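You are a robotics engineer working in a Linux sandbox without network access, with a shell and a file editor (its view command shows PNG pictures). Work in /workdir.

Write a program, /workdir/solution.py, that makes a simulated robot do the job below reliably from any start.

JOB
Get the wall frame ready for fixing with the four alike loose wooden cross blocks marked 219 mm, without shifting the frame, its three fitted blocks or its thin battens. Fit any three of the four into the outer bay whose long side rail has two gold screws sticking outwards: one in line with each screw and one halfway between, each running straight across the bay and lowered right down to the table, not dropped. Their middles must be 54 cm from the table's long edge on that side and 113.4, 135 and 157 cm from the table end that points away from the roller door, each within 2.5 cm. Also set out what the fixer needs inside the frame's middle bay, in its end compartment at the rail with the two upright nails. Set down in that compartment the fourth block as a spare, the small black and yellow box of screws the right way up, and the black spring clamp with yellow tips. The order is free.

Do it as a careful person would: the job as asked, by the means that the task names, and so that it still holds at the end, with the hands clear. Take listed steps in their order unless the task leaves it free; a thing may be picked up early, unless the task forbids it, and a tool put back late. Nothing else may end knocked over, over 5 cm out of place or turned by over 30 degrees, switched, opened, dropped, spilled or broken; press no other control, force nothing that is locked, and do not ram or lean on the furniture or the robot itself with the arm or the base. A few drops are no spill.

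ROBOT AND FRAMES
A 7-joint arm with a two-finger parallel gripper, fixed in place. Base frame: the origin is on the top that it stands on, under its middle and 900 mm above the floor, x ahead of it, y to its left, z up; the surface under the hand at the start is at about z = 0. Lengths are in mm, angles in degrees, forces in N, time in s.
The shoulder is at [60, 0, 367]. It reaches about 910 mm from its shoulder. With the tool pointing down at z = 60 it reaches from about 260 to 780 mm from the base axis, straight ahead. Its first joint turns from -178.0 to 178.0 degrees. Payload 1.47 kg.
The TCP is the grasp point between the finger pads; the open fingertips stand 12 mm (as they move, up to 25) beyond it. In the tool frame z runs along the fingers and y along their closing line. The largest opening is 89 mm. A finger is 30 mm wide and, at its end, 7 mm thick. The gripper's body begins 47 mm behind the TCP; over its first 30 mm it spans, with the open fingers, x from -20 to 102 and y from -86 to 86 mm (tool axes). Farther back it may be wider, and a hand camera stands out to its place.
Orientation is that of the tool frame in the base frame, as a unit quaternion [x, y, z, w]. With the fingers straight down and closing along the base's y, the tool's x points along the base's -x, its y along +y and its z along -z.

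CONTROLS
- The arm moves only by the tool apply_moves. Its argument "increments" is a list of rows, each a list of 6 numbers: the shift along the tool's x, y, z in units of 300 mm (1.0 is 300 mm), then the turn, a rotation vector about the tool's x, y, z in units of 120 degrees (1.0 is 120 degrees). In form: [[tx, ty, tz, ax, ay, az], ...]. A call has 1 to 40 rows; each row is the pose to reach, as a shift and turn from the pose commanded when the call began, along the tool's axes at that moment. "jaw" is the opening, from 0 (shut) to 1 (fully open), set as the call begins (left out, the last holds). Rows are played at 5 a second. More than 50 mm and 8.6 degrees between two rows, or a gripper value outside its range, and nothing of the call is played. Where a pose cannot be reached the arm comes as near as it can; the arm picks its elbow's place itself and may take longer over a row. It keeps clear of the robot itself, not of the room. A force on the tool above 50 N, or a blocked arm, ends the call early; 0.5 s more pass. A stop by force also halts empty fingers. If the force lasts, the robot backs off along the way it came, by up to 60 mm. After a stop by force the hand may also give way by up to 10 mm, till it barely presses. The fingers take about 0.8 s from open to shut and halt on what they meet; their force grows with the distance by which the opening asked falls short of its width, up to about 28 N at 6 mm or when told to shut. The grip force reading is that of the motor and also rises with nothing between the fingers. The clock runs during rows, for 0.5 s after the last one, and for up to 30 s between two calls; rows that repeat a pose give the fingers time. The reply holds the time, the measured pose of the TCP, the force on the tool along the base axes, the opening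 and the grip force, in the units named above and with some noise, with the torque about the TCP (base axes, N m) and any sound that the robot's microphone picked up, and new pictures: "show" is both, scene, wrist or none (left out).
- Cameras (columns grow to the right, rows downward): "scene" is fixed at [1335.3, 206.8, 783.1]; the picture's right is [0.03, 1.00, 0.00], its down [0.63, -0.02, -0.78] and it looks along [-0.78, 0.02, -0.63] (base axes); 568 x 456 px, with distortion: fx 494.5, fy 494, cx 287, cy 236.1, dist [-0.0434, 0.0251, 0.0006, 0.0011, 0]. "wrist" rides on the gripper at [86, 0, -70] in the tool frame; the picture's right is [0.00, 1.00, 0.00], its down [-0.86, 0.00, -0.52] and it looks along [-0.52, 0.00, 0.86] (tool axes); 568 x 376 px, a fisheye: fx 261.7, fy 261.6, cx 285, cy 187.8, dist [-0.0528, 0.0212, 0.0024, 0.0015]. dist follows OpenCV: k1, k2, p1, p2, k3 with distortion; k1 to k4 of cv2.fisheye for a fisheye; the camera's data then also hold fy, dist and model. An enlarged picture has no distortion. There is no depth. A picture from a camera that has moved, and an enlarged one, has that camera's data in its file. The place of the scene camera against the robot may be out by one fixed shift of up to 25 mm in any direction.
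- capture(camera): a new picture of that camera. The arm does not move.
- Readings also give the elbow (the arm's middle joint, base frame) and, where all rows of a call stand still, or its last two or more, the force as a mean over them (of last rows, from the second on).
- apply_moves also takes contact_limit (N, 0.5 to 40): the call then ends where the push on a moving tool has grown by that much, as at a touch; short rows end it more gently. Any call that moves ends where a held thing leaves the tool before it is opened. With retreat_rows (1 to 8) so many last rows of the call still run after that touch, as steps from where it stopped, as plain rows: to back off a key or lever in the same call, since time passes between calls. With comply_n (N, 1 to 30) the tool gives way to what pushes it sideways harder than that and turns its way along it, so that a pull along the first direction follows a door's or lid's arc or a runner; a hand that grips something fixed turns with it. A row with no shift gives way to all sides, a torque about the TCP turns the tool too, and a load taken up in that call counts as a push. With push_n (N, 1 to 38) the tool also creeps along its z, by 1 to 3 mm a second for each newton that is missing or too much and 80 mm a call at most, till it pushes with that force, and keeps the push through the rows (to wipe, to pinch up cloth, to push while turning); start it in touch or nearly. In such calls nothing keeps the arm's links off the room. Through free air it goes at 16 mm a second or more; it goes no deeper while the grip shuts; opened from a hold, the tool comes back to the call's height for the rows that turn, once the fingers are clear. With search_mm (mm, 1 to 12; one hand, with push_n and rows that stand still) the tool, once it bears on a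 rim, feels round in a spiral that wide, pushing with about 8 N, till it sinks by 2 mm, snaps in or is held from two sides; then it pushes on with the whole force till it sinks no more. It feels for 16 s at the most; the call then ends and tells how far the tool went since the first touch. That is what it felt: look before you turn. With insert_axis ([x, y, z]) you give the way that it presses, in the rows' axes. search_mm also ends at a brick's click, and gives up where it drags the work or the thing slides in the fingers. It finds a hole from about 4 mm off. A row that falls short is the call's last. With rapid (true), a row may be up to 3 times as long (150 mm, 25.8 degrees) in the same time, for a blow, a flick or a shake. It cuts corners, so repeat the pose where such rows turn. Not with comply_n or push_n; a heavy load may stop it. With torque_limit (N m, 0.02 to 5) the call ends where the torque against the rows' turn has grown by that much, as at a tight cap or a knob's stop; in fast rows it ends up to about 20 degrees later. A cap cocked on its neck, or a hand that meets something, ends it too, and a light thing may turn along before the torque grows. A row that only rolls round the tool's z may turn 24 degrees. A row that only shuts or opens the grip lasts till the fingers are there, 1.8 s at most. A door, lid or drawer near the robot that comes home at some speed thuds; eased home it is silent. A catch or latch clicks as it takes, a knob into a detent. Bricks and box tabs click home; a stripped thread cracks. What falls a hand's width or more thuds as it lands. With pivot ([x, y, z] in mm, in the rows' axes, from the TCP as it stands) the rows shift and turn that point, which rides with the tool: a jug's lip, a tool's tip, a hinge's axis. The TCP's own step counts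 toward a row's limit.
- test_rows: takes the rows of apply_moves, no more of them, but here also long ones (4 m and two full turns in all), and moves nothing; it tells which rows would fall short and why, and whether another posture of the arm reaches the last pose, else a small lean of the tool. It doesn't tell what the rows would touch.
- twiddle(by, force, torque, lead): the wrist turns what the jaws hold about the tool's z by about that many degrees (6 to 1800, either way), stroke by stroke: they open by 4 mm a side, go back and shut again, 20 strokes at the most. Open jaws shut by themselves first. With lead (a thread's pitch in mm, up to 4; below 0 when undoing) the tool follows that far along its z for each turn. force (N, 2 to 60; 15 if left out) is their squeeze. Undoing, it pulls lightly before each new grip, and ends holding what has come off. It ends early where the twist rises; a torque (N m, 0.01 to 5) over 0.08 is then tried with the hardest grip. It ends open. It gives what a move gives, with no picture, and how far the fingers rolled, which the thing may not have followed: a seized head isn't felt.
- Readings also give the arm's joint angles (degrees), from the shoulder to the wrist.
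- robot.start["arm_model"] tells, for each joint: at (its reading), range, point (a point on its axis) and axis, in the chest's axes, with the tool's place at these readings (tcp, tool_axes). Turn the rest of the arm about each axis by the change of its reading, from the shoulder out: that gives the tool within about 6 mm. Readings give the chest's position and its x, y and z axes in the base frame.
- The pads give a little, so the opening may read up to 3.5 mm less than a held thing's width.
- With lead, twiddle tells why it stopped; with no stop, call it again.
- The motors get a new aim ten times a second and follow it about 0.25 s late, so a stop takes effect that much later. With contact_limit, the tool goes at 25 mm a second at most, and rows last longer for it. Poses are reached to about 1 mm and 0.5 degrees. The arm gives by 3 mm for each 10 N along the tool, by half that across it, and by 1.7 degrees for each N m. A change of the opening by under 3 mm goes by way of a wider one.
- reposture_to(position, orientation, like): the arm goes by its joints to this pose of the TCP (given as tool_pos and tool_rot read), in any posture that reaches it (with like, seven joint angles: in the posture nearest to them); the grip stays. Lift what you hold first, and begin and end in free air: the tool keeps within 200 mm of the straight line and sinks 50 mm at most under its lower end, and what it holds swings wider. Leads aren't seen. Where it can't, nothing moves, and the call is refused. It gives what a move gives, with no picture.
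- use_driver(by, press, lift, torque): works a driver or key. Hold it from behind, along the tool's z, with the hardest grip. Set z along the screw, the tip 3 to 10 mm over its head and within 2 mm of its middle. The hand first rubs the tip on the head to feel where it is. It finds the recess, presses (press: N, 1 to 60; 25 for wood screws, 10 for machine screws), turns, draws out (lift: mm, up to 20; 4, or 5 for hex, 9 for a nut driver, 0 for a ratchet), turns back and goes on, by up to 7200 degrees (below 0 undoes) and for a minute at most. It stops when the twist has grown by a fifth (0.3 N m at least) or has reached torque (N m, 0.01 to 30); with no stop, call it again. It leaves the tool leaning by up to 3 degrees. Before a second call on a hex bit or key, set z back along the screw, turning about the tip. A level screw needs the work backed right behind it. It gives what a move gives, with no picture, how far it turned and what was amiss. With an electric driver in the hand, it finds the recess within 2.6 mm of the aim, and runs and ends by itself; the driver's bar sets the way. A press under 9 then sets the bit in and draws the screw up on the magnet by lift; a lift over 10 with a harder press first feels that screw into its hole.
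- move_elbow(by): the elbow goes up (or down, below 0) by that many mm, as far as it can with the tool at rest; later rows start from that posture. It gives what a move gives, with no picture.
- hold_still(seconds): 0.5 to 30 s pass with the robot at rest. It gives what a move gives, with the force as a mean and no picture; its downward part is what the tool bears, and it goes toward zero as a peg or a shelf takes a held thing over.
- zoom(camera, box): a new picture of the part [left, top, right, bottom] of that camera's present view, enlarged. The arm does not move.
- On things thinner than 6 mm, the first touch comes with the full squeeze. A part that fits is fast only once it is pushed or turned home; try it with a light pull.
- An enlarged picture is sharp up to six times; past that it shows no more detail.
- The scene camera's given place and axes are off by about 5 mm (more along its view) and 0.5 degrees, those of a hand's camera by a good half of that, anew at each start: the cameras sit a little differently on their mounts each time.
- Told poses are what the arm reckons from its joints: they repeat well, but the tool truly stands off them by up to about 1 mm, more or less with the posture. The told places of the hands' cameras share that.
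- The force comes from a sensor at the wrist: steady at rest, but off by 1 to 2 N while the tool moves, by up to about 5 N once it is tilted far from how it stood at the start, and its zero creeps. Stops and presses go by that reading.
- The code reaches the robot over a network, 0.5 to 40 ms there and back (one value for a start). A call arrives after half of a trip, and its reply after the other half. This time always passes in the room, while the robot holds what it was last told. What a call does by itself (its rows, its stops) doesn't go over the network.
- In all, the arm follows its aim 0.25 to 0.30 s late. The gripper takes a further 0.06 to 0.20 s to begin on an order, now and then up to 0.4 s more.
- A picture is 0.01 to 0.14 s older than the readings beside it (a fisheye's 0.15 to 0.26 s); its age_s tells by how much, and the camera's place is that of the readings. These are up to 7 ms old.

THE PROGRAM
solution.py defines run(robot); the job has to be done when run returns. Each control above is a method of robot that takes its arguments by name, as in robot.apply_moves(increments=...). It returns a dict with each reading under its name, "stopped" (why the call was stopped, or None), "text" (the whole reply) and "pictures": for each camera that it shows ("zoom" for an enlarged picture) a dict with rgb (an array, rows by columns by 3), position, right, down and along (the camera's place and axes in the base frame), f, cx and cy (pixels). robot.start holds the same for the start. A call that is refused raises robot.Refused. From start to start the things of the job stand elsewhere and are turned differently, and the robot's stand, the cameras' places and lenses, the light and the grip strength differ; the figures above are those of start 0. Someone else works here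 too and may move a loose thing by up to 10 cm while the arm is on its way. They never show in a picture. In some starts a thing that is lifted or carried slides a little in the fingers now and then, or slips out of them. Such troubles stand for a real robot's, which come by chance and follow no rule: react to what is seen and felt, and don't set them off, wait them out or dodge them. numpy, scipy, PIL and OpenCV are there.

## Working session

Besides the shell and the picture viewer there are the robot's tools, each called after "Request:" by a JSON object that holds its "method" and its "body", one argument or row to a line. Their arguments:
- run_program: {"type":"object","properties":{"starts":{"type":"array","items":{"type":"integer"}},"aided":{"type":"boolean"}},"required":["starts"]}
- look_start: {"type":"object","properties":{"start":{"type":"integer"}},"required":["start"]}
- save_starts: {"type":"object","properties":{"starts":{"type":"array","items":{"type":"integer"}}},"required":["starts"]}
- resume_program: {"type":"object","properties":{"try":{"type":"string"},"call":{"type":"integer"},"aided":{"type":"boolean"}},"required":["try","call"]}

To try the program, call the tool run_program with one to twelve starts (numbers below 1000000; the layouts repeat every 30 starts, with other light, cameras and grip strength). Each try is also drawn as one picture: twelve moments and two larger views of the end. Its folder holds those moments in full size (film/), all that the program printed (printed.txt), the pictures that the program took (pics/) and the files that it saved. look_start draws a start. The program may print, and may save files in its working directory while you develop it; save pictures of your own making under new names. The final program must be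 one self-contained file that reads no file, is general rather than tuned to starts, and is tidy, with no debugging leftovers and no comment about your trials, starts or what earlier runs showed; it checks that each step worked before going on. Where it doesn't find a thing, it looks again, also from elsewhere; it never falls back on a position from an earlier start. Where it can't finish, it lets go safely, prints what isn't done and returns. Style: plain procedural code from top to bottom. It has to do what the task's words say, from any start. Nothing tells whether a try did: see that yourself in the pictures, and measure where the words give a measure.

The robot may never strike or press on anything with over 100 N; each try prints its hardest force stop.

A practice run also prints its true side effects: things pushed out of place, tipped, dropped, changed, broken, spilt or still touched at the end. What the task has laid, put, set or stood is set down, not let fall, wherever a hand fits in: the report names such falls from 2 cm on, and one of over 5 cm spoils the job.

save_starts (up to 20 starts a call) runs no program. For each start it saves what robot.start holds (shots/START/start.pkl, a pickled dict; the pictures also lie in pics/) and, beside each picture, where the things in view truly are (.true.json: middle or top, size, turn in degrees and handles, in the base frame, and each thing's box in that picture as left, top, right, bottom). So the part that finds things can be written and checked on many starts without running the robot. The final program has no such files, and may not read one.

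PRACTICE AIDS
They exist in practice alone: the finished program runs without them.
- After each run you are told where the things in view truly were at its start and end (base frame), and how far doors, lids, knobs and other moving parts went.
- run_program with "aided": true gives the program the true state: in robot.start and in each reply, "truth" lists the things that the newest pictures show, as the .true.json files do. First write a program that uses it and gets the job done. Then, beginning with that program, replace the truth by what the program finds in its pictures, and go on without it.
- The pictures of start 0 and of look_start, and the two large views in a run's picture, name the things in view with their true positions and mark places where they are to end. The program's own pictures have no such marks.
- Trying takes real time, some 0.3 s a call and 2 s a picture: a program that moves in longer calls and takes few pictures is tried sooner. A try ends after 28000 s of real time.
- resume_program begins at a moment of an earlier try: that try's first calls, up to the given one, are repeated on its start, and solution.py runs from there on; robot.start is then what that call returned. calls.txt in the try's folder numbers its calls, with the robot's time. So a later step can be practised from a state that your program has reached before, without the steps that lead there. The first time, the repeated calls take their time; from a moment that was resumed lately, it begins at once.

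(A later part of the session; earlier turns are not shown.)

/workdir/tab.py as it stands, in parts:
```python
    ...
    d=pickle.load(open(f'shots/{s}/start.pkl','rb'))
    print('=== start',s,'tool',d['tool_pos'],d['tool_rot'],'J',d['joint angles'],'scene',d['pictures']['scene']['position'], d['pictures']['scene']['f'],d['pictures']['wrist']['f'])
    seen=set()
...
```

View /workdir/v/scene_0.png

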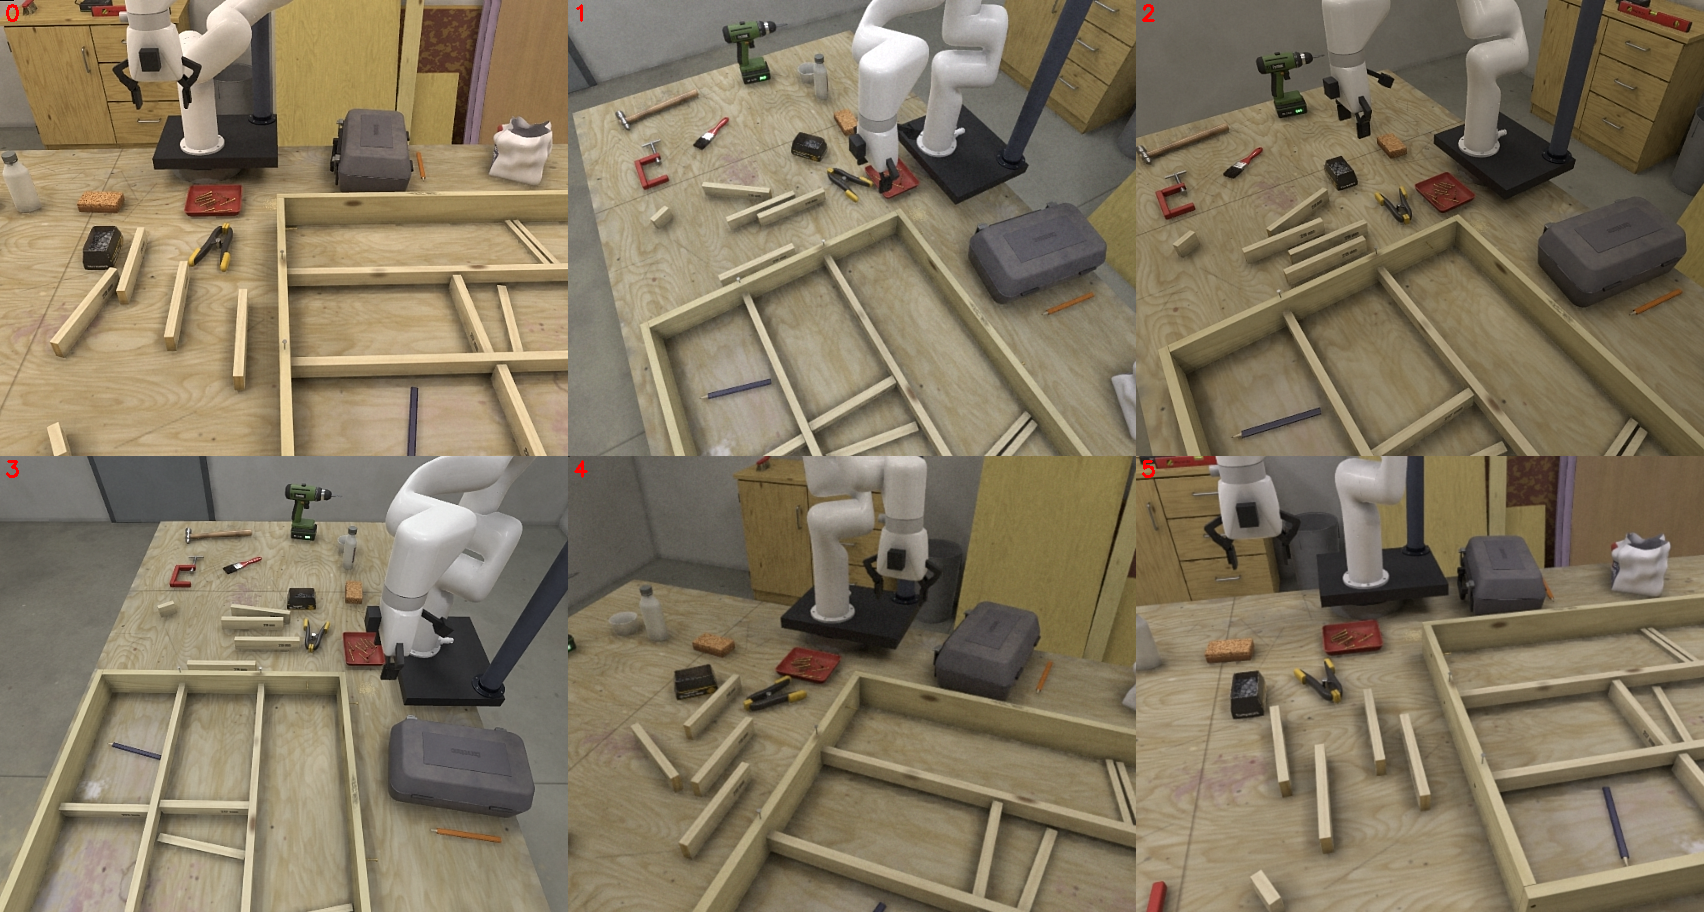

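View /workdir/v/wrist_0.png

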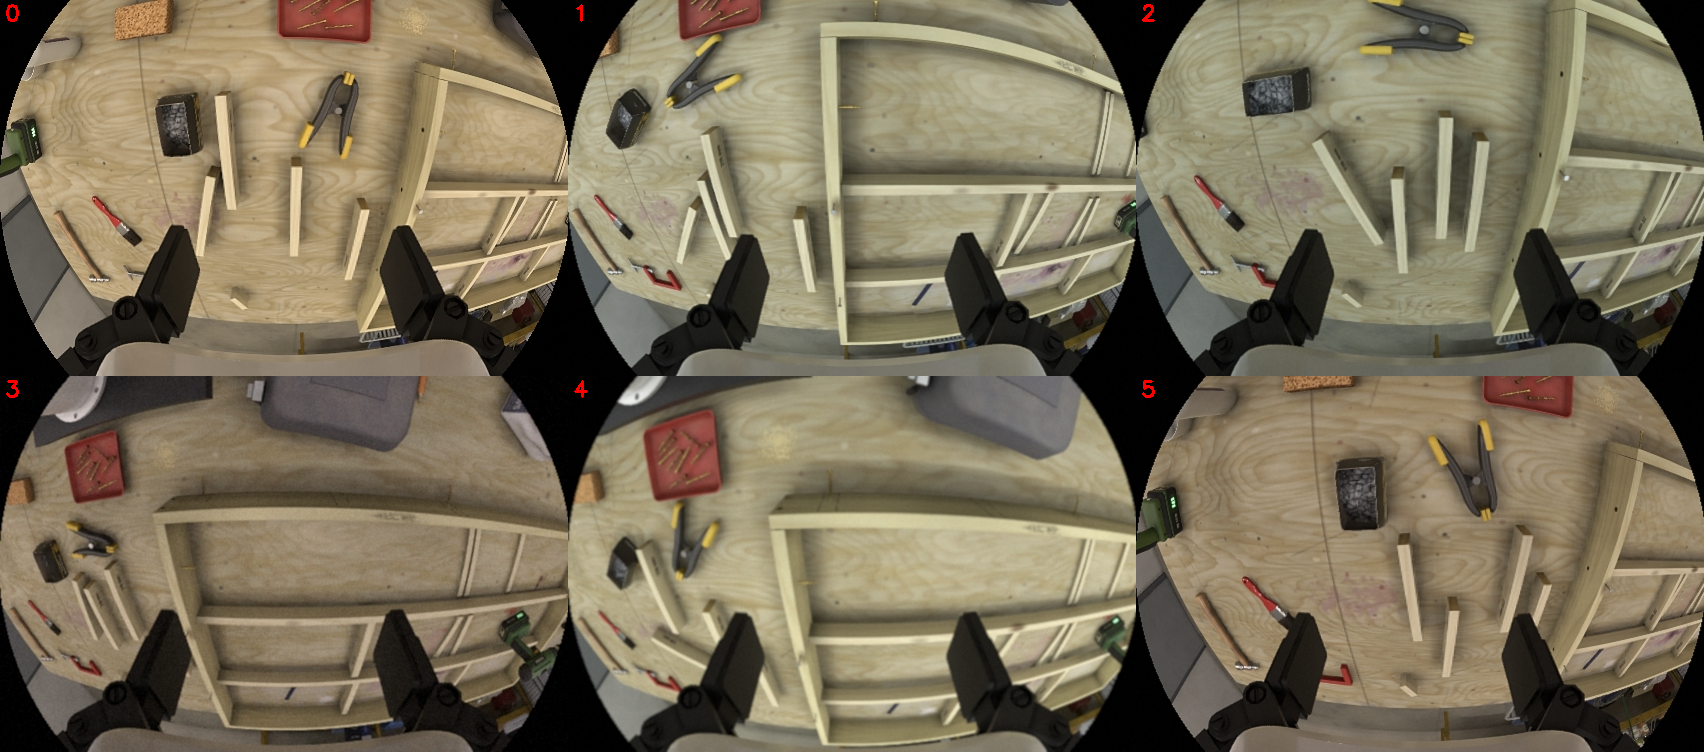

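```bash
cd /workdir; cat > tab2.py <<'E'
import pickle, json, numpy as np
names={}
for s in range(30):
    seen=set(); L=[]
    for c in ('scene','wrist'):
        for t in json.load(open(f'shots/{s}/pics/000_{c}.true.json'))['things']:
            k=(t['name'],tuple(t.get('centre',t.get('top'))))
            if k in seen or t['name']=='wood screw': continue
            seen.add(k); L.append(t)
    y0=[t for t in L if t['name'].startswith('near pencil')][0]['top']
    f=lambda t:'(%d,%d,%d)'%(t['centre'][0],t['centre'][1]-y0[1]+280,t['yaw'])
    print(s,y0[:2],' '.join(f(t) for t in L if t['name'].startswith('219')),'BOX',[f(t) for t in L if t['name'].startswith('box')],'CL',[f(t) for t in L if t['name'].startswith('spring')])
    for t in L:
        p=t.get('centre',t.get('top'))
        if not t['name'].startswith(('219','box of','spring')):
            names.setdefault(t['name'],set()).add((p[0],p[1]-y0[1]+280,p[2],str(t.get('size')),t.get('yaw')))
for k,v in names.items(): print(k,v)
E
python3 tab2.py
```

```text
0 [426.0, 280.0] (697,136,0) (605,-2,0) (478,-124,0) (620,-188,-17) BOX ['(420,-210,0)'] CL ['(401,43,165)']
1 [426.0, 230.0] (721,150,0) (553,5,0) (639,-29,0) (682,-137,144) BOX ['(396,-208,-50)'] CL ['(375,-6,-66)']
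2 [426.0, 280.0] (633,109,0) (599,54,0) (695,-18,0) (621,-98,21) BOX ['(438,-209,87)'] CL ['(344,20,80)']
3 [426.0, 180.0] (679,137,0) (539,26,0) (596,-75,0) (571,-128,170) BOX ['(420,-210,0)'] CL ['(357,-19,79)']
4 [426.0, 230.0] (744,94,0) (610,24,0) (469,-97,0) (669,-118,62) BOX ['(405,-199,131)'] CL ['(387,30,-33)']
5 [426.0, 180.0] (686,117,0) (587,52,0) (741,-58,0) (606,-136,-174) BOX ['(420,-210,0)'] CL ['(384,-21,21)']
6 [426.0, 180.0] (709,180,0) (629,-9,0) (620,-80,0) (661,-185,-42) BOX ['(420,-210,0)'] CL ['(395,-62,-70)']
7 [426.0, 230.0] (757,129,0) (605,-5,0) (697,-41,0) (633,-190,-25) BOX ['(420,-210,0)'] CL ['(380,5,-152)']
8 [426.0, 230.0] (618,128,0) (594,58,0) (709,-31,0) (631,-152,-9) BOX ['(434,-193,-170)'] CL ['(378,1,90)']
9 [426.0, 230.0] (745,146,0) (545,59,0) (708,-31,0) (664,-179,142) BOX ['(418,-228,30)'] CL ['(365,40,-69)']
10 [426.0, 280.0] (686,144,0) (621,-49,0) (630,-93,0) (656,-136,175) BOX ['(412,-211,103)'] CL ['(384,2,-107)']
11 [426.0, 230.0] (760,134,0) (586,-19,0) (534,-117,0) (657,-184,3) BOX ['(420,-210,0)'] CL ['(374,15,9)']
12 [426.0, 230.0] (753,104,0) (643,57,0) (625,-41,0) (678,-155,169) BOX ['(420,-210,0)'] CL ['(405,18,56)']
13 [426.0, 230.0] (609,104,0) (565,14,0) (445,-105,0) (589,-193,-155) BOX ['(401,-216,-34)'] CL ['(378,1,90)']
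14 [426.0, 230.0] (701,92,0) (561,-36,0) (646,-106,0) (636,-163,-9) BOX ['(411,-194,162)'] CL ['(387,-6,-69)']
15 [426.0, 180.0] (722,112,0) (616,-18,0) (664,-86,0) (612,-161,-9) BOX ['(420,-210,0)'] CL ['(399,-52,-115)']
16 [426.0, 280.0] (725,140,0) (588,56,0) (694,-38,0) (708,-168,-153) BOX ['(410,-197,-121)'] CL ['(391,38,-38)']
17 [426.0, 180.0] (654,115,0) (595,-30,0) (572,-74,0) (655,-135,170) BOX ['(430,-196,10)'] CL ['(389,26,-173)']
18 [426.0, 180.0] (660,100,0) (556,58,0) (594,-81,0) (692,-151,-14) BOX ['(400,-206,106)'] CL ['(385,-41,-153)']
19 [426.0, 230.0] (726,119,0) (621,29,0) (630,-31,0) (661,-139,-179) BOX ['(428,-198,-119)'] CL ['(371,7,-137)']
20 [426.0, 230.0] (636,109,0) (615,53,0) (634,-60,0) (621,-141,-6) BOX ['(420,-210,0)'] CL ['(404,-38,-111)']
21 [426.0, 230.0] (726,121,0) (582,-49,0) (682,-86,0) (707,-130,2) BOX ['(414,-202,100)'] CL ['(368,-17,66)']
22 [426.0, 230.0] (689,156,0) (563,-51,0) (586,-115,0) (620,-170,0) BOX ['(409,-227,-55)'] CL ['(383,-42,-79)']
23 [426.0, 230.0] (702,117,0) (543,-14,0) (715,-61,0) (739,-165,152) BOX ['(432,-229,-107)'] CL ['(379,8,-105)']
24 [426.0, 180.0] (737,118,0) (604,-9,0) (469,-70,0) (646,-152,-78) BOX ['(420,-210,0)'] CL ['(396,30,-122)']
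25 [426.0, 280.0] (584,135,0) (565,14,0) (651,-91,0) (673,-160,178) BOX ['(396,-191,80)'] CL ['(369,37,-101)']
26 [426.0, 180.0] (724,160,0) (621,36,0) (665,-57,0) (609,-164,171) BOX ['(404,-197,49)'] CL ['(389,-13,53)']
27 [426.0, 280.0] (630,161,0) (591,-52,0) (668,-118,0) (639,-183,-7) BOX ['(420,-210,0)'] CL ['(377,-91,170)']
28 [426.0, 280.0] (616,152,0) (576,-28,0) (581,-82,0) (620,-170,0) BOX ['(433,-198,16)'] CL ['(375,1,-122)']
29 [426.0, 230.0] (707,107,0) (619,41,0) (625,-127,0) (706,-191,-14) BOX ['(420,-210,0)'] CL ['(383,29,4)']
far pencil-marked block position {(426.0, 720.0, 0.0, '[221.0, 32.0]', 0.0)}
middle pencil-marked block position {(426.0, 500.0, 0.0, '[221.0, 32.0]', 0.0)}
near pencil-marked block position {(426.0, 280.0, 0.0, '[221.0, 32.0]', 0.0)}
middle frame bay {(665.0, 410.0, 0.0, '[200.0, 340.0]', 0.0)}
screw tray {(215.0, 40.0, 11.0, '[130.0, 150.0, 22.0]', 0.0)}
misplaced screw {(410.0, 235.0, 64.0, '[50.0, 8.0, 7.0]', 90.0)}
near started screw {(282.0, 280.0, 26.0, 'None', None)}
right case latch {(135.0, 376.0, 79.0, 'None', None)}
left proud nail {(546.0, 220.0, 105.0, 'None', None)}
tool case lid {(37.0, 498.0, 111.0, 'None', None)}
tool case {(36.0, 490.0, 36.0, '[330.0, 225.0, 72.0]', -9.0)}
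tool case handle {(20.0, 386.0, 23.0, 'None', None)}
sanding block {(215.0, -270.0, 15.0, '[110.0, 62.0, 30.0]', 85.0)}
far started screw {(282.0, 720.0, 26.0, 'None', None)}
right proud nail {(784.0, 220.0, 105.0, 'None', None)}
glue bottle cap {(220.0, -470.0, 164.0, '[34.0, 34.0, 16.0]', -80.0)}
left case latch {(-93.0, 412.0, 79.0, 'None', None)}
```

```bash
cd /workdir; cat > kin0.py <<'E'
import pickle, numpy as np
from scipy.spatial.transform import Rotation as Rot
np.set_printoptions(precision=2,suppress=True)
for s in (0,1,7,20):
    d=pickle.load(open(f'shots/{s}/start.pkl','rb')); m=d['arm_model']
    at=np.radians(m['at']); P=np.array(m['point']); A=np.array(m['axis']); A/=np.linalg.norm(A,axis=1)[:,None]
    # zero pose
    R=np.eye(3); t=np.zeros(3); P0=[];A0=[]
    for i in range(7):
        p=R@P[i]+t; a=R@A[i]; P0.append(p);A0.append(a)
        Q=Rot.from_rotvec(-a*at[i]).as_matrix()
        R=Q@R; t=Q@(t-p)+p
    print(s,m['range']);print(np.hstack([P0,A0])); print(R@np.array(m['tcp'])+t); print(R@np.array(m['tool_axes']).T)
E
python3 kin0.py
```

```text
0 [[-175.0, 175.0], [-116.0, 118.0], [-175.0, 175.0], [-3.0, 181.0], [-175.0, 175.0], [-95.0, 178.0], [-175.0, 175.0]]
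[[ 60.     0.     0.     0.     0.     1.  ]
 [ 60.     0.     0.    -0.     1.     0.  ]
 [ 60.04   0.03 292.95   0.     0.     1.  ]
 [112.56   0.03 293.03   0.     1.    -0.  ]
 [ 35.09   0.06 635.54   0.     0.     1.  ]
 [ 35.09   0.06 635.54   0.     1.    -0.  ]
 [-40.9    0.02 732.6    0.     0.     1.  ]]
[-40.88  -0.03 882.4 ]
[[-1. -0.  0.]
 [ 0. -1.  0.]
 [ 0.  0.  1.]]
1 [[-175.0, 175.0], [-116.0, 118.0], [-175.0, 175.0], [-3.0, 181.0], [-175.0, 175.0], [-95.0, 178.0], [-175.0, 175.0]]
[[ 60.     0.     0.     0.     0.     1.  ]
 [ 60.     0.     0.    -0.     1.     0.  ]
 [ 60.04   0.01 293.03  -0.    -0.     1.  ]
 [112.46  -0.03 293.01  -0.     1.    -0.  ]
 [ 34.88  -0.05 635.51  -0.     0.     1.  ]
 [ 34.88  -0.05 635.51   0.     1.    -0.  ]
 [-41.12   0.01 732.48  -0.     0.     1.  ]]
[-41.1   -0.01 882.28]
[[-1.  0. -0.]
 [-0. -1.  0.]
 [-0.  0.  1.]]
7 [[-175.0, 175.0], [-116.0, 118.0], [-175.0, 175.0], [-3.0, 181.0], [-175.0, 175.0], [-95.0, 178.0], [-175.0, 175.0]]
[[ 60.     0.     0.     0.     0.     1.  ]
 [ 60.     0.     0.     0.     1.     0.  ]
 [ 59.96   0.01 293.01   0.     0.     1.  ]
 [112.48   0.02 293.05   0.     1.    -0.  ]
 [ 35.01   0.03 635.51   0.    -0.     1.  ]
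 [ 35.01   0.03 635.51  -0.     1.    -0.  ]
 [-41.03  -0.04 732.57   0.     0.     1.  ]]
[-41.08  -0.02 882.37]
[[-1.  0.  0.]
 [-0. -1.  0.]
 [ 0.  0.  1.]]
20 [[-175.0, 175.0], [-116.0, 118.0], [-175.0, 175.0], [-3.0, 181.0], [-175.0, 175.0], [-95.0, 178.0], [-175.0, 175.0]]
[[ 60.     0.     0.     0.     0.     1.  ]
 [ 60.     0.     0.    -0.     1.     0.  ]
 [ 60.     0.05 293.02   0.     0.     1.  ]
 [112.51   0.   293.05  -0.     1.    -0.  ]
 [ 35.02  -0.05 635.53   0.    -0.     1.  ]
 [ 35.02  -0.05 635.53  -0.     1.    -0.  ]
 [-40.97   0.02 732.61   0.     0.     1.  ]]
[-40.94   0.02 882.41]
[[-1. -0.  0.]
 [ 0. -1.  0.]
 [ 0.  0.  1.]]
```

```bash
cd /workdir; cat > devlib.py <<'E'
import numpy as np, cv2, pickle
from scipy.spatial.transform import Rotation as Rot
def pose(r): return np.array(r['tool_pos'],float), Rot.from_quat(r['tool_rot']).as_matrix()
def down(yaw=0,pitch=0,roll=0):
    return Rot.from_euler('z',yaw,degrees=True).as_matrix()@Rot.from_euler('x',roll,degrees=True).as_matrix()@Rot.from_euler('y',-pitch,degrees=True).as_matrix()@np.diag([1.,-1,-1])
S={}
def goto(robot,p,R,step=40,astep=7,**kw):
    p0,R0=pose(S['r']); d=R0.T@(np.array(p,float)-p0); w=Rot.from_matrix(R0.T@R).as_rotvec(degrees=True)
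    n=int(max(1,np.ceil(np.linalg.norm(d)/step),np.ceil(np.linalg.norm(w)/astep)))
    rows=[list(np.r_[d/300,w/120]*(i+1)/n) for i in range(n)]
    S['r']=robot.apply_moves(increments=rows,**kw); return S['r']
def rep(robot,p,R,like=None):
    kw={} if like is None else {'like':list(like)}
    S['r']=robot.reposture_to(position=[float(v) for v in p],orientation=[float(v) for v in Rot.from_matrix(R).as_quat()],**kw); return S['r']
E
cat > ex1.py <<'E'
def run(robot):
    S['r']=robot.start; log=[]
    def keep(tag,r):
        log.append((tag,{k:v for k,v in r.items()})); print(tag, r.get('tool_pos'), r.get('joint angles'), r.get('stopped'))
    r=rep(robot,[400,0,330],down(0),[0,-20,0,140,0,60,0]); print(r['text'])
    keep('w',robot.capture(camera='wrist'))
    print(log[-1][1]['text'])
    r=robot.zoom(camera='scene',box=[60,0,260,200]); keep('z',r); print(r['text'])
    for p in ([560,-50,330],[500,280,330],[450,560,330]):
        r=goto(robot,p,down(0,31),show='wrist'); keep('w',r)
        r=robot.zoom(camera='wrist',box=[150,30,420,210]); keep('z',r)
    print(r['text'],{k:(v if k!='rgb' else v.shape) for k,v in r['pictures']['zoom'].items()})
    goto(robot,[500,100,300],down(0,0))
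    r=goto(robot,[700,200,200],down(0,0))
    for jaw in (1,0.5,0.22,0):
        r=goto(robot,[700,200,200],down(0,0),jaw=jaw); r=robot.hold_still(seconds=1); keep('j',r)
        print(r['grip_width'],r['finger_force'])
        keep('z',robot.zoom(camera='scene',box=[190,120,380,310]))
        keep('w',robot.capture(camera='wrist'))
    r=goto(robot,[700,200,200],down(90,0)); keep('z',robot.zoom(camera='scene',box=[190,120,380,310]))
    print(robot.test_rows(increments=[[0,0,0.2,0,0,0],[0,-2,0.2,0,0,0]])['text'])
    pickle.dump(log,open('log.pkl','wb'))
E
cat devlib.py ex1.py > solution.py
```

```text
(no output)
```

Request:
{"method": "run_program", "body": {
  "starts": [0]
}}

```text
start 0: the program ran to its end; ended at 32 s after 30 calls; force stops 0; side effects: none; picture: runs/004_start0/film.png
truly, at the start (base frame, mm): 219 mm wooden cross block middle [697.0, 136.0, 22.0], turned 0.0 degrees; far pencil-marked block position top [426.0, 720.0, 0.0], turned 0.0 degrees; 219 mm wooden cross block middle [605.0, -2.0, 22.0], turned 0.0 degrees; middle pencil-marked block position top [426.0, 500.0, 0.0], turned 0.0 degrees; 219 mm wooden cross block middle [478.0, -124.0, 22.0], turned 0.0 degrees; near pencil-marked block position top [426.0, 280.0, 0.0], turned 0.0 degrees; 219 mm wooden cross block middle [620.0, -188.0, 22.0], turned -17.0 degrees; middle frame bay top [665.0, 410.0, 0.0], turned 0.0 degrees; box of short wood screws middle [420.0, -210.0, 26.0], turned 0.0 degrees; spring clamp middle [401.0, 43.0, 12.0], turned 165.0 degrees; wood screw middle [254.0, 18.0, 7.0], turned -70.0 degrees; wood screw middle [254.0, 67.0, 7.0], turned 101.0 degrees; wood screw middle [218.0, 18.0, 7.0], turned -56.0 degrees; wood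 screw middle [218.0, 39.0, 7.0], turned 135.0 degrees; wood screw middle [204.0, 9.0, 7.0], turned 114.0 degrees; screw tray middle [215.0, 40.0, 11.0], turned 0.0 degrees
truly, at the end (base frame, mm): 219 mm wooden cross block middle [697.0, 136.0, 22.0], turned 0.0 degrees; far pencil-marked block position top [426.0, 720.0, 0.0], turned 0.0 degrees; 219 mm wooden cross block middle [605.0, -2.0, 22.0], turned 0.0 degrees; middle pencil-marked block position top [426.0, 500.0, 0.0], turned 0.0 degrees; 219 mm wooden cross block middle [478.0, -124.0, 22.0], turned 0.0 degrees; near pencil-marked block position top [426.0, 280.0, 0.0], turned 0.0 degrees; 219 mm wooden cross block middle [620.0, -188.0, 22.0], turned -17.0 degrees; middle frame bay top [665.0, 410.0, 0.0], turned 0.0 degrees; box of short wood screws middle [420.0, -210.0, 26.0], turned 0.0 degrees; spring clamp middle [401.0, 43.0, 12.0], turned 165.0 degrees; right proud nail middle [784.0, 220.0, 105.0], slid to 0.0 (shut 0.0, open 22.0); left proud nail middle [546.0, 220.0, 105.0], slid to 0.0 (shut 0.0, open 22.0); misplaced screw middle [410.0, 235.0, 64.0], turned 90.0 degrees; carpenter's pencil middle [895.0, 435.0, 4.0], turned -15.0 degrees; 217 mm wooden cross block middle [665.0, 602.0, 22.0], turned 0.0 degrees; short wood scrap middle [920.0, -150.0, 22.0], turned 30.0 degrees
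truly, parts that move: left proud nail slides from 0 (shut) to 22 (open) mm: 0 at the start, 0 to 0 on the way, 0 at the end; right proud nail slides from 0 (shut) to 22 (open) mm: 0 at the start, 0 to 0 on the way, 0 at the end
time_s: 3.5
tool_pos: [400.2, 0.1, 329.7]
tool_rot: [1.0, 0.002, 0.0, -0.001]
contact_force: [0.3, -0.4, 0.2]
torque: [0.06, 0.05, -0.01]
grip_width: 88.7
finger_force: 0.2
joint angles: [0.0, -25.5, 0.0, 141.0, 0.1, 64.4, -0.3]
elbow: [-18.9, -0.1, 654.1]
chest position: [-0.1, 0.0, 367.0]
chest axes: [[1.0, 0.0, 0.0], [0.0, 1.0, 0.0], [0.0, 0.0, 1.0]]
w None None None
taken
z None None None
2.22 times; it has an f, cx and cy of its own
w [560.4, -51.2, 331.0] [0.5, -10.4, -6.7, 140.2, 5.7, 19.5, -11.0] None
z None None None
w [499.0, 280.4, 329.2] [-2.1, -5.3, 38.6, 130.7, -29.7, 31.7, 59.8] None
z None None None
w [448.7, 559.9, 330.0] [34.9, 38.4, 42.0, 78.0, -58.3, 69.4, 88.4] None
z None None None
1.58 times; it has an f, cx and cy of its own {'position': array([487. , 560.3, 434.8]), 'right': array([ 3.4e-03, -1.0e+00,  6.0e-04]), 'down': array([-1.    , -0.0034,  0.0027]), 'along': array([-2.7e-03, -6.0e-04, -1.0e+00]), 'f': 412.9, 'cx': 283.8, 'cy': 430.2, 'age_s': 0.184, 'rgb': (568, 568, 3)}
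j [699.4, 200.7, 198.2] [-0.8, 51.6, 30.1, 67.5, -25.0, 67.0, 29.3] None
88.7 0.1
z None None None
w None None None
j [700.5, 199.9, 200.5] [-0.4, 51.7, 29.9, 66.7, -25.1, 67.7, 29.3] None
44.9 0.1
z None None None
w None None None
j [700.5, 199.9, 200.5] [-0.4, 51.7, 29.8, 66.7, -25.2, 67.7, 29.3] None
20.1 0.0
z None None None
w None None None
j [698.9, 200.0, 199.2] [-0.9, 51.4, 30.1, 67.7, -24.9, 66.9, 29.2] None
0.0 22.8
z None None None
w None None None
z None None None
every row is in reach
```

```bash
cd /workdir; ls runs/004_start0 runs/004_start0/pics; cat runs/004_start0/calls.txt | head -12; cat > mm.py <<'E'
import sys, cv2, numpy as np
out=sys.argv[1]; cols=int(sys.argv[2]); ims=[cv2.imread(f) for f in sys.argv[3:]]
h=max(i.shape[0] for i in ims); w=max(i.shape[1] for i in ims)
ims=[cv2.copyMakeBorder(i,0,h-i.shape[0],0,w-i.shape[1],0) for i in ims]
for i,f in zip(ims,sys.argv[3:]): cv2.putText(i,f.split('/')[-1][:-4],(5,15),0,0.5,(0,0,255),1)
while len(ims)%cols: ims.append(np.zeros_like(ims[0]))
cv2.imwrite(out,np.vstack([np.hstack(ims[i:i+cols]) for i in range(0,len(ims),cols)]))
E
```

```text
runs/004_start0:
calls.txt
film
film.png
log.pkl
pics
printed.txt
solution.py

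runs/004_start0/pics:
000_scene.json
000_scene.png
000_wrist.json
000_wrist.png
002_wrist.json
002_wrist.png
003_zoom.json
003_zoom.png
004_wrist.json
004_wrist.png
006_zoom.json
006_zoom.png
007_wrist.json
007_wrist.png
008_zoom.json
008_zoom.png
009_wrist.json
009_wrist.png
011_zoom.json
011_zoom.png
017_zoom.json
017_zoom.png
018_wrist.json
018_wrist.png
022_zoom.json
022_zoom.png
023_wrist.json
023_wrist.png
026_zoom.json
026_zoom.png
027_wrist.json
027_wrist.png
031_zoom.json
031_zoom.png
032_wrist.json
032_wrist.png
034_zoom.json
034_zoom.png
1 3.5 s reposture_to
2 3.5 s capture
3 3.5 s zoom
4 5.0 s apply_moves
5 5.1 s zoom
6 7.4 s apply_moves
7 7.4 s zoom
8 10.4 s apply_moves
9 10.4 s zoom
10 14.2 s apply_moves
11 16.9 s apply_moves
12 18.5 s apply_moves
```

```bash
cd /workdir; P=runs/004_start0/pics; python3 mm.py v/a.png 3 $P/004_wrist.png $P/007_wrist.png $P/009_wrist.png $P/006_zoom.png $P/008_zoom.png $P/011_zoom.png; python3 mm.py v/b.png 3 $P/017_zoom.png $P/026_zoom.png $P/034_zoom.png $P/018_wrist.png $P/027_wrist.png $P/032_wrist.png; cat $P/011_zoom.json $P/009_wrist.json
```

```text
{"position": [487.0, 560.3, 434.8], "right": [0.0034, -1.0, 0.0006], "down": [-1.0, -0.0034, 0.0027], "along": [-0.0027, -0.0006, -1.0], "f": 412.9, "cx": 283.8, "cy": 430.2, "age_s": 0.184}{"position": [487.0, 560.3, 434.8], "right": [0.0034, -1.0, 0.0006], "down": [-1.0, -0.0034, 0.0027], "along": [-0.0027, -0.0006, -1.0], "f": 261.7, "cx": 285.0, "cy": 187.8, "fy": 261.6, "dist": [-0.0528, 0.0212, 0.0024, 0.0015], "model": "fisheye", "age_s": 0.174}
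```

View /workdir/v/a.png

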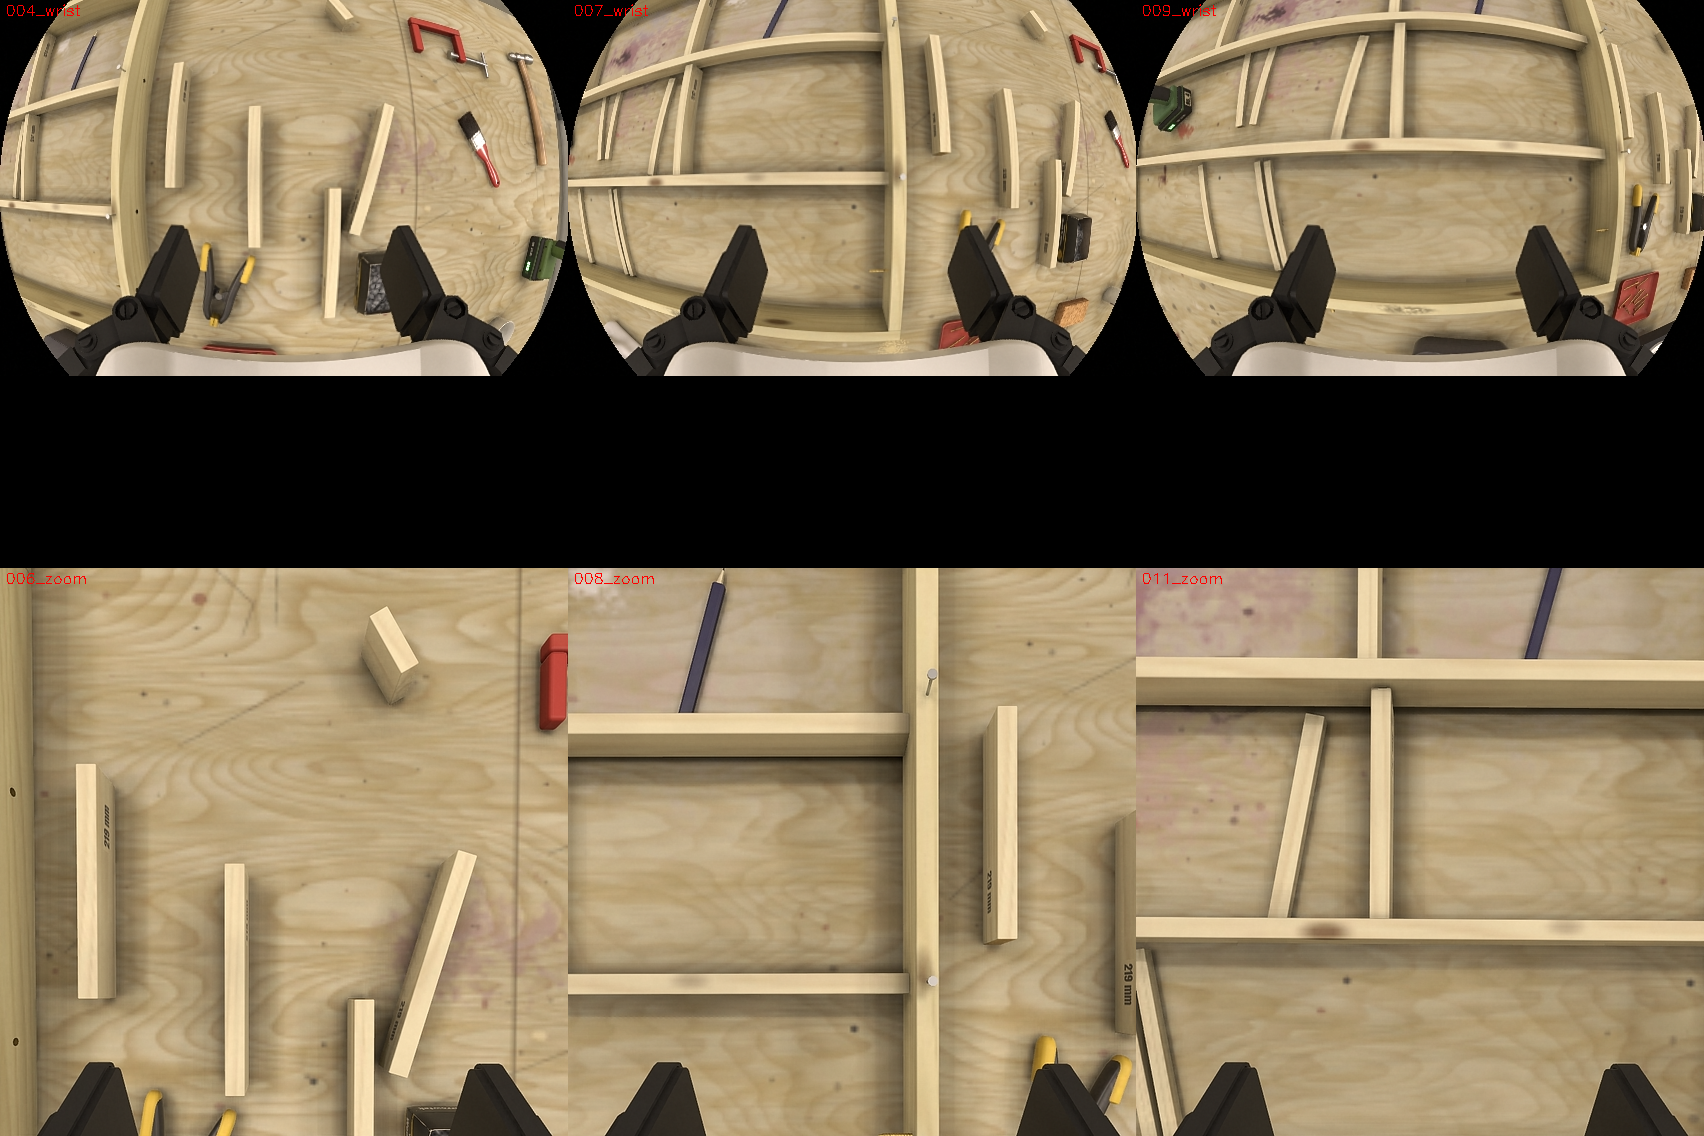

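View /workdir/v/b.png

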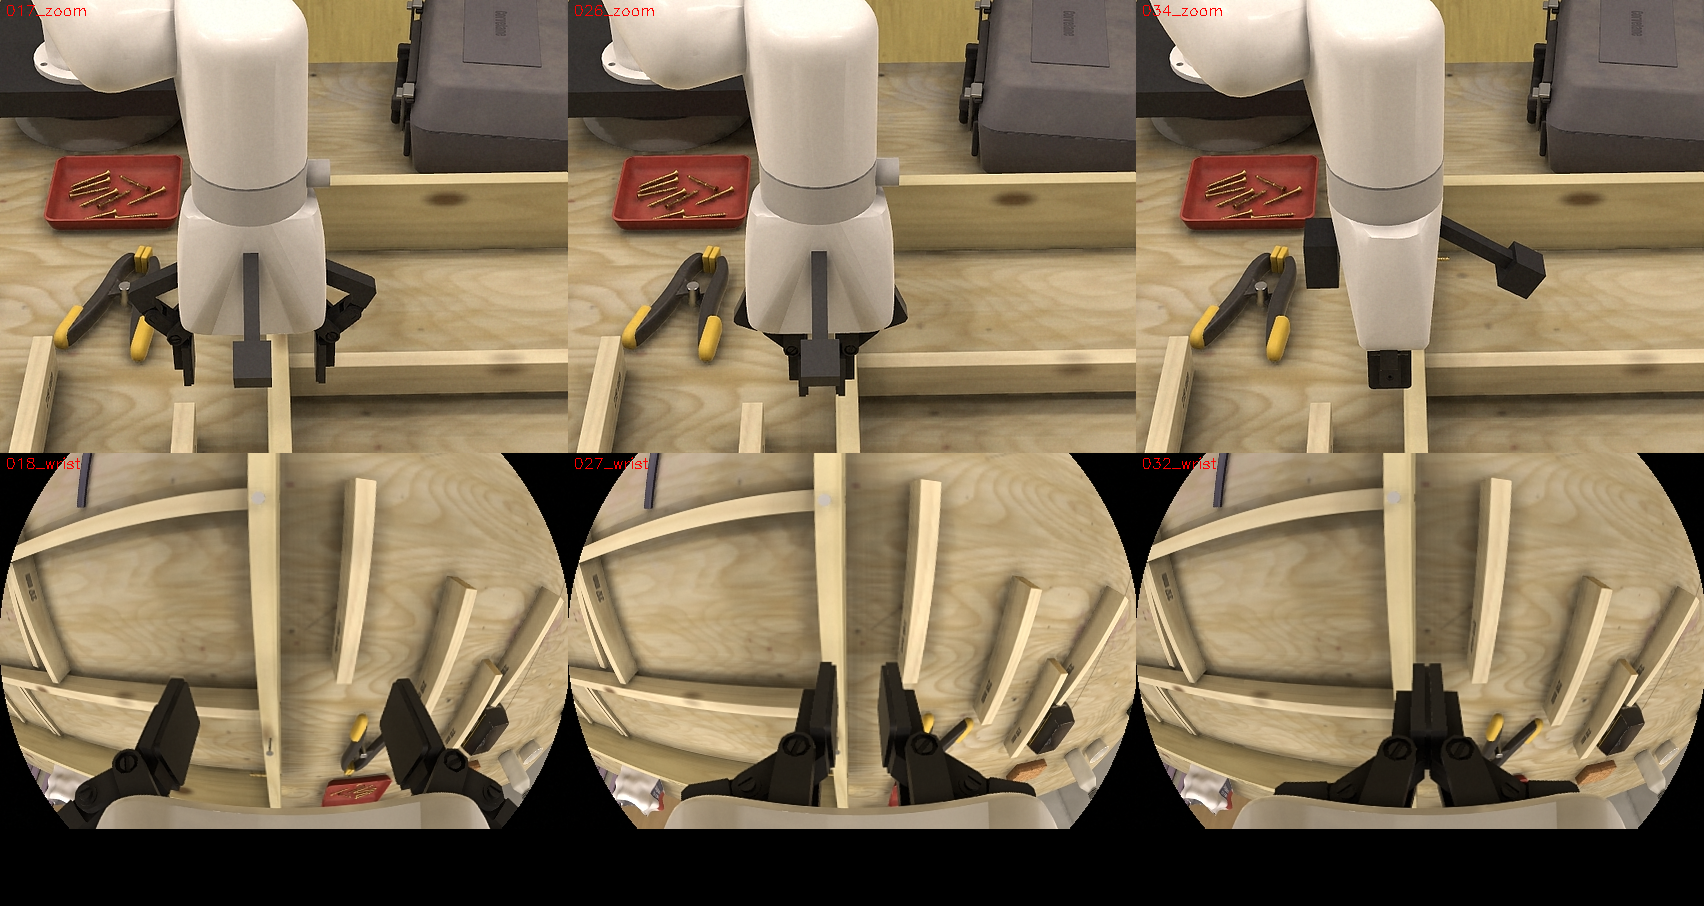

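```bash
cd /workdir; cat > reach.py <<'E'
from devlib import *
def wd(p,R):
    z=R[:,2]; v=np.array(p)-246.85*z-np.array([60,0,367]); a=v@z; q=np.sqrt(v@v-a*a)-76
    return np.hypot(a,q)
if __name__=='__main__':
  for y in (720,670,620):
    print('y',y)
    for pitch in (0,15,20,25,30,35):
        print(pitch,[round(wd([426,y,44],down(0,pitch,r))) for r in (0,5,10,15,18,20)], 'x=400',[round(wd([400,y,44],down(0,pitch,r))) for r in (0,5,10,15,18,20)])
  print(down(0,20,15)[:,2])
  for p in ([760,134,44],[760,180,44],[860,180,44],[665,410,20],[665,520,20],[600,540,44],[720,330,20],[426,500,44],[344,20,20],[280,0,20]):
    print(p,[round(wd(p,down(0,pitch,0))) for pitch in (0,10,20,30,40)])
E
python3 reach.py
```

```text
y 720
0 [736, 718, 701, 685, 676, 670] x=400 [724, 706, 689, 673, 664, 658]
15 [711, 694, 678, 663, 655, 650] x=400 [701, 684, 668, 653, 645, 639]
20 [705, 688, 673, 659, 651, 646] x=400 [696, 679, 663, 649, 641, 636]
25 [699, 683, 669, 655, 648, 643] x=400 [691, 675, 659, 646, 638, 633]
30 [695, 680, 666, 653, 646, 642] x=400 [687, 671, 657, 644, 637, 632]
35 [692, 677, 664, 652, 645, 641] x=400 [684, 669, 656, 644, 637, 633]
y 670
0 [692, 674, 657, 642, 633, 628] x=400 [680, 662, 645, 629, 620, 615]
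15 [666, 649, 633, 619, 611, 606] x=400 [655, 638, 622, 608, 600, 595]
20 [659, 643, 628, 614, 607, 602] x=400 [649, 633, 617, 603, 596, 591]
25 [653, 638, 623, 610, 603, 599] x=400 [644, 628, 614, 600, 593, 589]
30 [649, 634, 620, 608, 601, 597] x=400 [640, 625, 611, 598, 591, 587]
35 [645, 631, 618, 607, 601, 597] x=400 [637, 623, 610, 598, 591, 587]
y 620
0 [648, 631, 615, 600, 592, 587] x=400 [636, 618, 602, 586, 578, 573]
15 [621, 605, 590, 576, 568, 564] x=400 [610, 593, 578, 564, 556, 551]
20 [614, 598, 584, 570, 563, 559] x=400 [604, 587, 573, 559, 552, 547]
25 [608, 593, 579, 566, 560, 555] x=400 [598, 583, 568, 556, 549, 544]
30 [603, 589, 576, 564, 557, 553] x=400 [594, 579, 566, 553, 547, 543]
35 [599, 586, 573, 562, 556, 553] x=400 [591, 577, 564, 553, 546, 543]
[ 0.34202014  0.24321035 -0.90767337]
[760, 134, 44] [641, 603, 570, 545, 530]
[760, 180, 44] [651, 613, 581, 556, 541]
[860, 180, 44] [748, 709, 676, 650, 632]
[665, 410, 20] [662, 631, 605, 584, 571]
[665, 520, 20] [729, 700, 675, 656, 643]
[600, 540, 44] [692, 664, 641, 623, 611]
[720, 330, 20] [669, 635, 607, 585, 570]
[426, 500, 44] [549, 527, 509, 497, 490]
[344, 20, 20] [231, 204, 191, 196, 209]
[280, 0, 20] [175, 155, 155, 174, 162]
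```

```bash
cd /workdir; cat > devlib.py <<'E'
import numpy as np, cv2, pickle
from scipy.spatial.transform import Rotation as Rot
def pose(r): return np.array(r['tool_pos'],float), Rot.from_quat(r['tool_rot']).as_matrix()
def down(yaw=0,pitch=0,roll=0):
    return Rot.from_euler('z',yaw,degrees=True).as_matrix()@Rot.from_euler('x',roll,degrees=True).as_matrix()@Rot.from_euler('y',-pitch,degrees=True).as_matrix()@np.diag([1.,-1,-1])
S={}
def goto(robot,p,R,step=40,astep=7,hold=4,**kw):
    p0,R0=pose(S['r']); d=R0.T@(np.array(p,float)-p0); w=Rot.from_matrix(R0.T@R).as_rotvec(degrees=True)
    n=int(max(1,np.ceil(np.linalg.norm(d)/step),np.ceil(np.linalg.norm(w)/astep)))
    rows=[list(np.r_[d/300,w/120]*min(i+1,n)/n) for i in range(n+hold)]
    S['r']=robot.apply_moves(increments=rows,**kw)
    p1,R1=pose(S['r']); print('err',np.round(p1-p,1),np.round(Rot.from_matrix(R1@R.T).as_rotvec(degrees=True),2),S['r']['joint angles'],S['r']['contact_force'],S['r']['stopped'])
    return S['r']
def rep(robot,p,R,like=None):
    kw={} if like is None else {'like':list(like)}
    robot.reposture_to(position=[float(v) for v in p],orientation=[float(v) for v in Rot.from_matrix(R).as_quat()],**kw)
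    S['r']=robot.hold_still(seconds=0.5); return S['r']
def cam_at(c,yaw,pitch):
    R=down(yaw,pitch); return np.array(c,float)-R@[86,0,-70],R
E
cat > ex2.py <<'E'
def run(robot):
    S['r']=robot.start; log=[]
    def keep(tag,r): log.append((tag,S['r']['tool_pos'],S['r']['tool_rot'],r['pictures']))
    rep(robot,[400,0,330],down(0),[0,-20,0,140,0,60,0])
    for c,yaw,pitch in (([560,-120,400],0,31),([560,-120,330],-70,20),([560,80,330],70,20),([560,80,400],0,31),([500,250,400],20,31),([500,500,400],40,31),([430,700,330],80,31),([700,400,330],30,31)):
        keep('cal',goto(robot,*cam_at(c,yaw,pitch),show='wrist'))
    # frame side views
    for c,yaw,pitch in (([420,420,250],0,60),([620,420,250],0,0),([500,420,260],-90,60),([480,80,250],90,60)):
        keep('side',goto(robot,*cam_at(c,yaw,pitch),show='wrist'))
        keep('sidez',robot.zoom(camera='wrist',box=[170,10,400,240]))
    sc=robot.start['pictures']['scene']
    Rm=np.array([-sc['along'],-sc['right'],sc['down']]).T
    if np.linalg.det(Rm)<0: print('det')
    Rm=Rot.from_matrix(Rm).as_matrix()
    p=sc['position']+sc['along']*750+sc['down']*60
    print(p)
    goto(robot,p,Rm)
    for jaw in (1,0.33):
        goto(robot,p,Rm,jaw=jaw,hold=8); keep('hand',robot.zoom(camera='scene',box=[212,156,362,306]))
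    goto(robot,p,Rm@Rot.from_euler('z',90,degrees=True).as_matrix(),jaw=0.22,hold=8); keep('hand',robot.zoom(camera='scene',box=[212,156,362,306]))
    pickle.dump(log,open('log.pkl','wb'))
E
cat devlib.py ex2.py > solution.py
```

```text
(no output)
```

Request:
{"method": "run_program", "body": {
  "starts": [0]
}}

```text
start 0: the program ran to its end; ended at 52 s after 25 calls; force stops 0; side effects: none; picture: runs/005_start0/film.png
truly, at the start (base frame, mm): 219 mm wooden cross block middle [697.0, 136.0, 22.0], turned 0.0 degrees; far pencil-marked block position top [426.0, 720.0, 0.0], turned 0.0 degrees; 219 mm wooden cross block middle [605.0, -2.0, 22.0], turned 0.0 degrees; middle pencil-marked block position top [426.0, 500.0, 0.0], turned 0.0 degrees; 219 mm wooden cross block middle [478.0, -124.0, 22.0], turned 0.0 degrees; near pencil-marked block position top [426.0, 280.0, 0.0], turned 0.0 degrees; 219 mm wooden cross block middle [620.0, -188.0, 22.0], turned -17.0 degrees; middle frame bay top [665.0, 410.0, 0.0], turned 0.0 degrees; box of short wood screws middle [420.0, -210.0, 26.0], turned 0.0 degrees; spring clamp middle [401.0, 43.0, 12.0], turned 165.0 degrees; wood screw middle [254.0, 18.0, 7.0], turned -70.0 degrees; wood screw middle [254.0, 67.0, 7.0], turned 101.0 degrees; wood screw middle [218.0, 18.0, 7.0], turned -56.0 degrees; wood screw middle [218.0, 39.0, 7.0], turned 135.0 degrees; wood screw middle [204.0, 9.0, 7.0], turned 114.0 degrees; screw tray middle [215.0, 40.0, 11.0], turned 0.0 degrees
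truly, at the end (base frame, mm): 219 mm wooden cross block middle [697.0, 136.0, 22.0], turned 0.0 degrees; far pencil-marked block position top [426.0, 720.0, 0.0], turned 0.0 degrees; 219 mm wooden cross block middle [605.0, -2.0, 22.0], turned 0.0 degrees; middle pencil-marked block position top [426.0, 500.0, 0.0], turned 0.0 degrees; 219 mm wooden cross block middle [478.0, -124.0, 22.0], turned 0.0 degrees; near pencil-marked block position top [426.0, 280.0, 0.0], turned 0.0 degrees; 219 mm wooden cross block middle [620.0, -188.0, 22.0], turned -17.0 degrees; middle frame bay top [665.0, 410.0, 0.0], turned 0.0 degrees; box of short wood screws middle [420.0, -210.0, 26.0], turned 0.0 degrees; spring clamp middle [401.0, 43.0, 12.0], turned 165.0 degrees; right proud nail middle [784.0, 220.0, 105.0], slid to 0.0 (shut 0.0, open 22.0); left proud nail middle [546.0, 220.0, 105.0], slid to 0.0 (shut 0.0, open 22.0); carpenter's pencil middle [895.0, 435.0, 4.0], turned -15.0 degrees
truly, parts that move: left proud nail slides from 0 (shut) to 22 (open) mm: 0 at the start, 0 to 0 on the way, 0 at the end; right proud nail slides from 0 (shut) to 22 (open) mm: 0 at the start, 0 to 0 on the way, 0 at the end; right case latch turns from 0 (shut) to 80 (open) degrees: 0 at the start, 0 to 0 on the way, 0 at the end
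err [-0.7 -0.7 -0.3] [0.11 0.04 0.03] [4.9, -11.7, -20.2, 146.7, 16.6, 15.1, -30.9] [-0.4, -0.2, 0.0] None
err [0.6 0.5 0.4] [-0.1  -0.03  0.1 ] [-14.0, 6.1, 12.3, 128.7, -30.6, 41.8, 90.6] [-0.1, -0.1, 0.5] None
err [ 0.6 -0.2 -0.7] [ 0.03  0.06 -0.09] [-16.7, 6.4, 13.6, 128.4, 26.6, 42.5, -92.5] [-0.3, -0.2, 0.2] None
err [-1.  -0.2  0.6] [-0.08  0.04 -0.14] [-28.7, -16.9, 42.0, 148.9, 14.5, 14.0, 1.9] [-0.3, 0.0, 0.1] None
err [ 0.4 -0.1 -0.3] [ 0.19 -0.2   0.13] [-12.1, -17.5, 46.3, 148.7, 18.4, 13.8, -0.5] [-0.3, -0.2, 0.0] None
err [-0.6 -0.1 -0.9] [-0.35  0.14 -0.02] [-85.8, -22.2, 134.0, 114.5, 23.6, 20.8, -5.3] [-0.3, -0.5, 0.2] None
err [ 0.5 -0.3  1. ] [ 0.33  0.23 -0.04] [-101.8, -49.1, 153.0, 76.5, 51.9, 36.3, -52.0] [-0.5, -0.3, 0.3] None
err [0.4 1.2 1.7] [-0.33 -0.33  0.08] [-112.2, -47.5, 136.2, 90.6, 55.5, 28.6, -31.5] [-0.3, -0.2, 0.3] None
err [-0.3 -0.6  0.3] [0.1  0.16 0.06] [-46.4, -90.6, 113.2, 121.9, 68.0, 13.8, 39.2] [-0.5, 0.1, 0.4] None
err [0.1 0.7 0.4] [ 0.23 -0.34  0.11] [-98.5, -60.3, 117.4, 80.6, 54.4, 71.4, 14.2] [-0.3, 0.1, 0.4] None
err [7.7 3.5 6.9] [11.27 11.3  19.4 ] [-114.0, -89.5, 103.5, 20.4, 36.0, 111.3, 105.1] [0.6, -0.4, 0.4] None
err [ 0.2 -0.1  1.2] [-0.16  0.05 -0.25] [-166.2, -64.9, 141.2, 104.6, -92.8, -95.3, 13.7] [-0.7, -0.3, 0.3] None
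[787.806 222.244 267.232]
err [-23.8  -8.1  -9.6] [ 1.31 -1.48  6.82] [-147.4, -78.3, 89.7, 31.0, -91.7, -60.2, 175.5] [-0.3, -0.3, 0.4] None
err [-23.6  -8.4  -9.1] [ 1.31 -1.48  6.82] [-147.4, -78.2, 89.8, 31.1, -91.6, -60.2, 175.4] [-0.3, 0.1, 0.3] None
err [-23.8  -8.   -9.2] [ 1.32 -1.48  6.46] [-147.4, -78.3, 89.5, 30.8, -91.8, -60.2, 176.3] [-0.1, -0.2, 0.4] None
err [-23.8  -8.2  -9.2] [-54.8   -3.68  72.48] [-144.8, -78.2, 89.7, 35.9, -91.0, -59.5, 176.5] [-0.2, -0.2, 0.3] None
```

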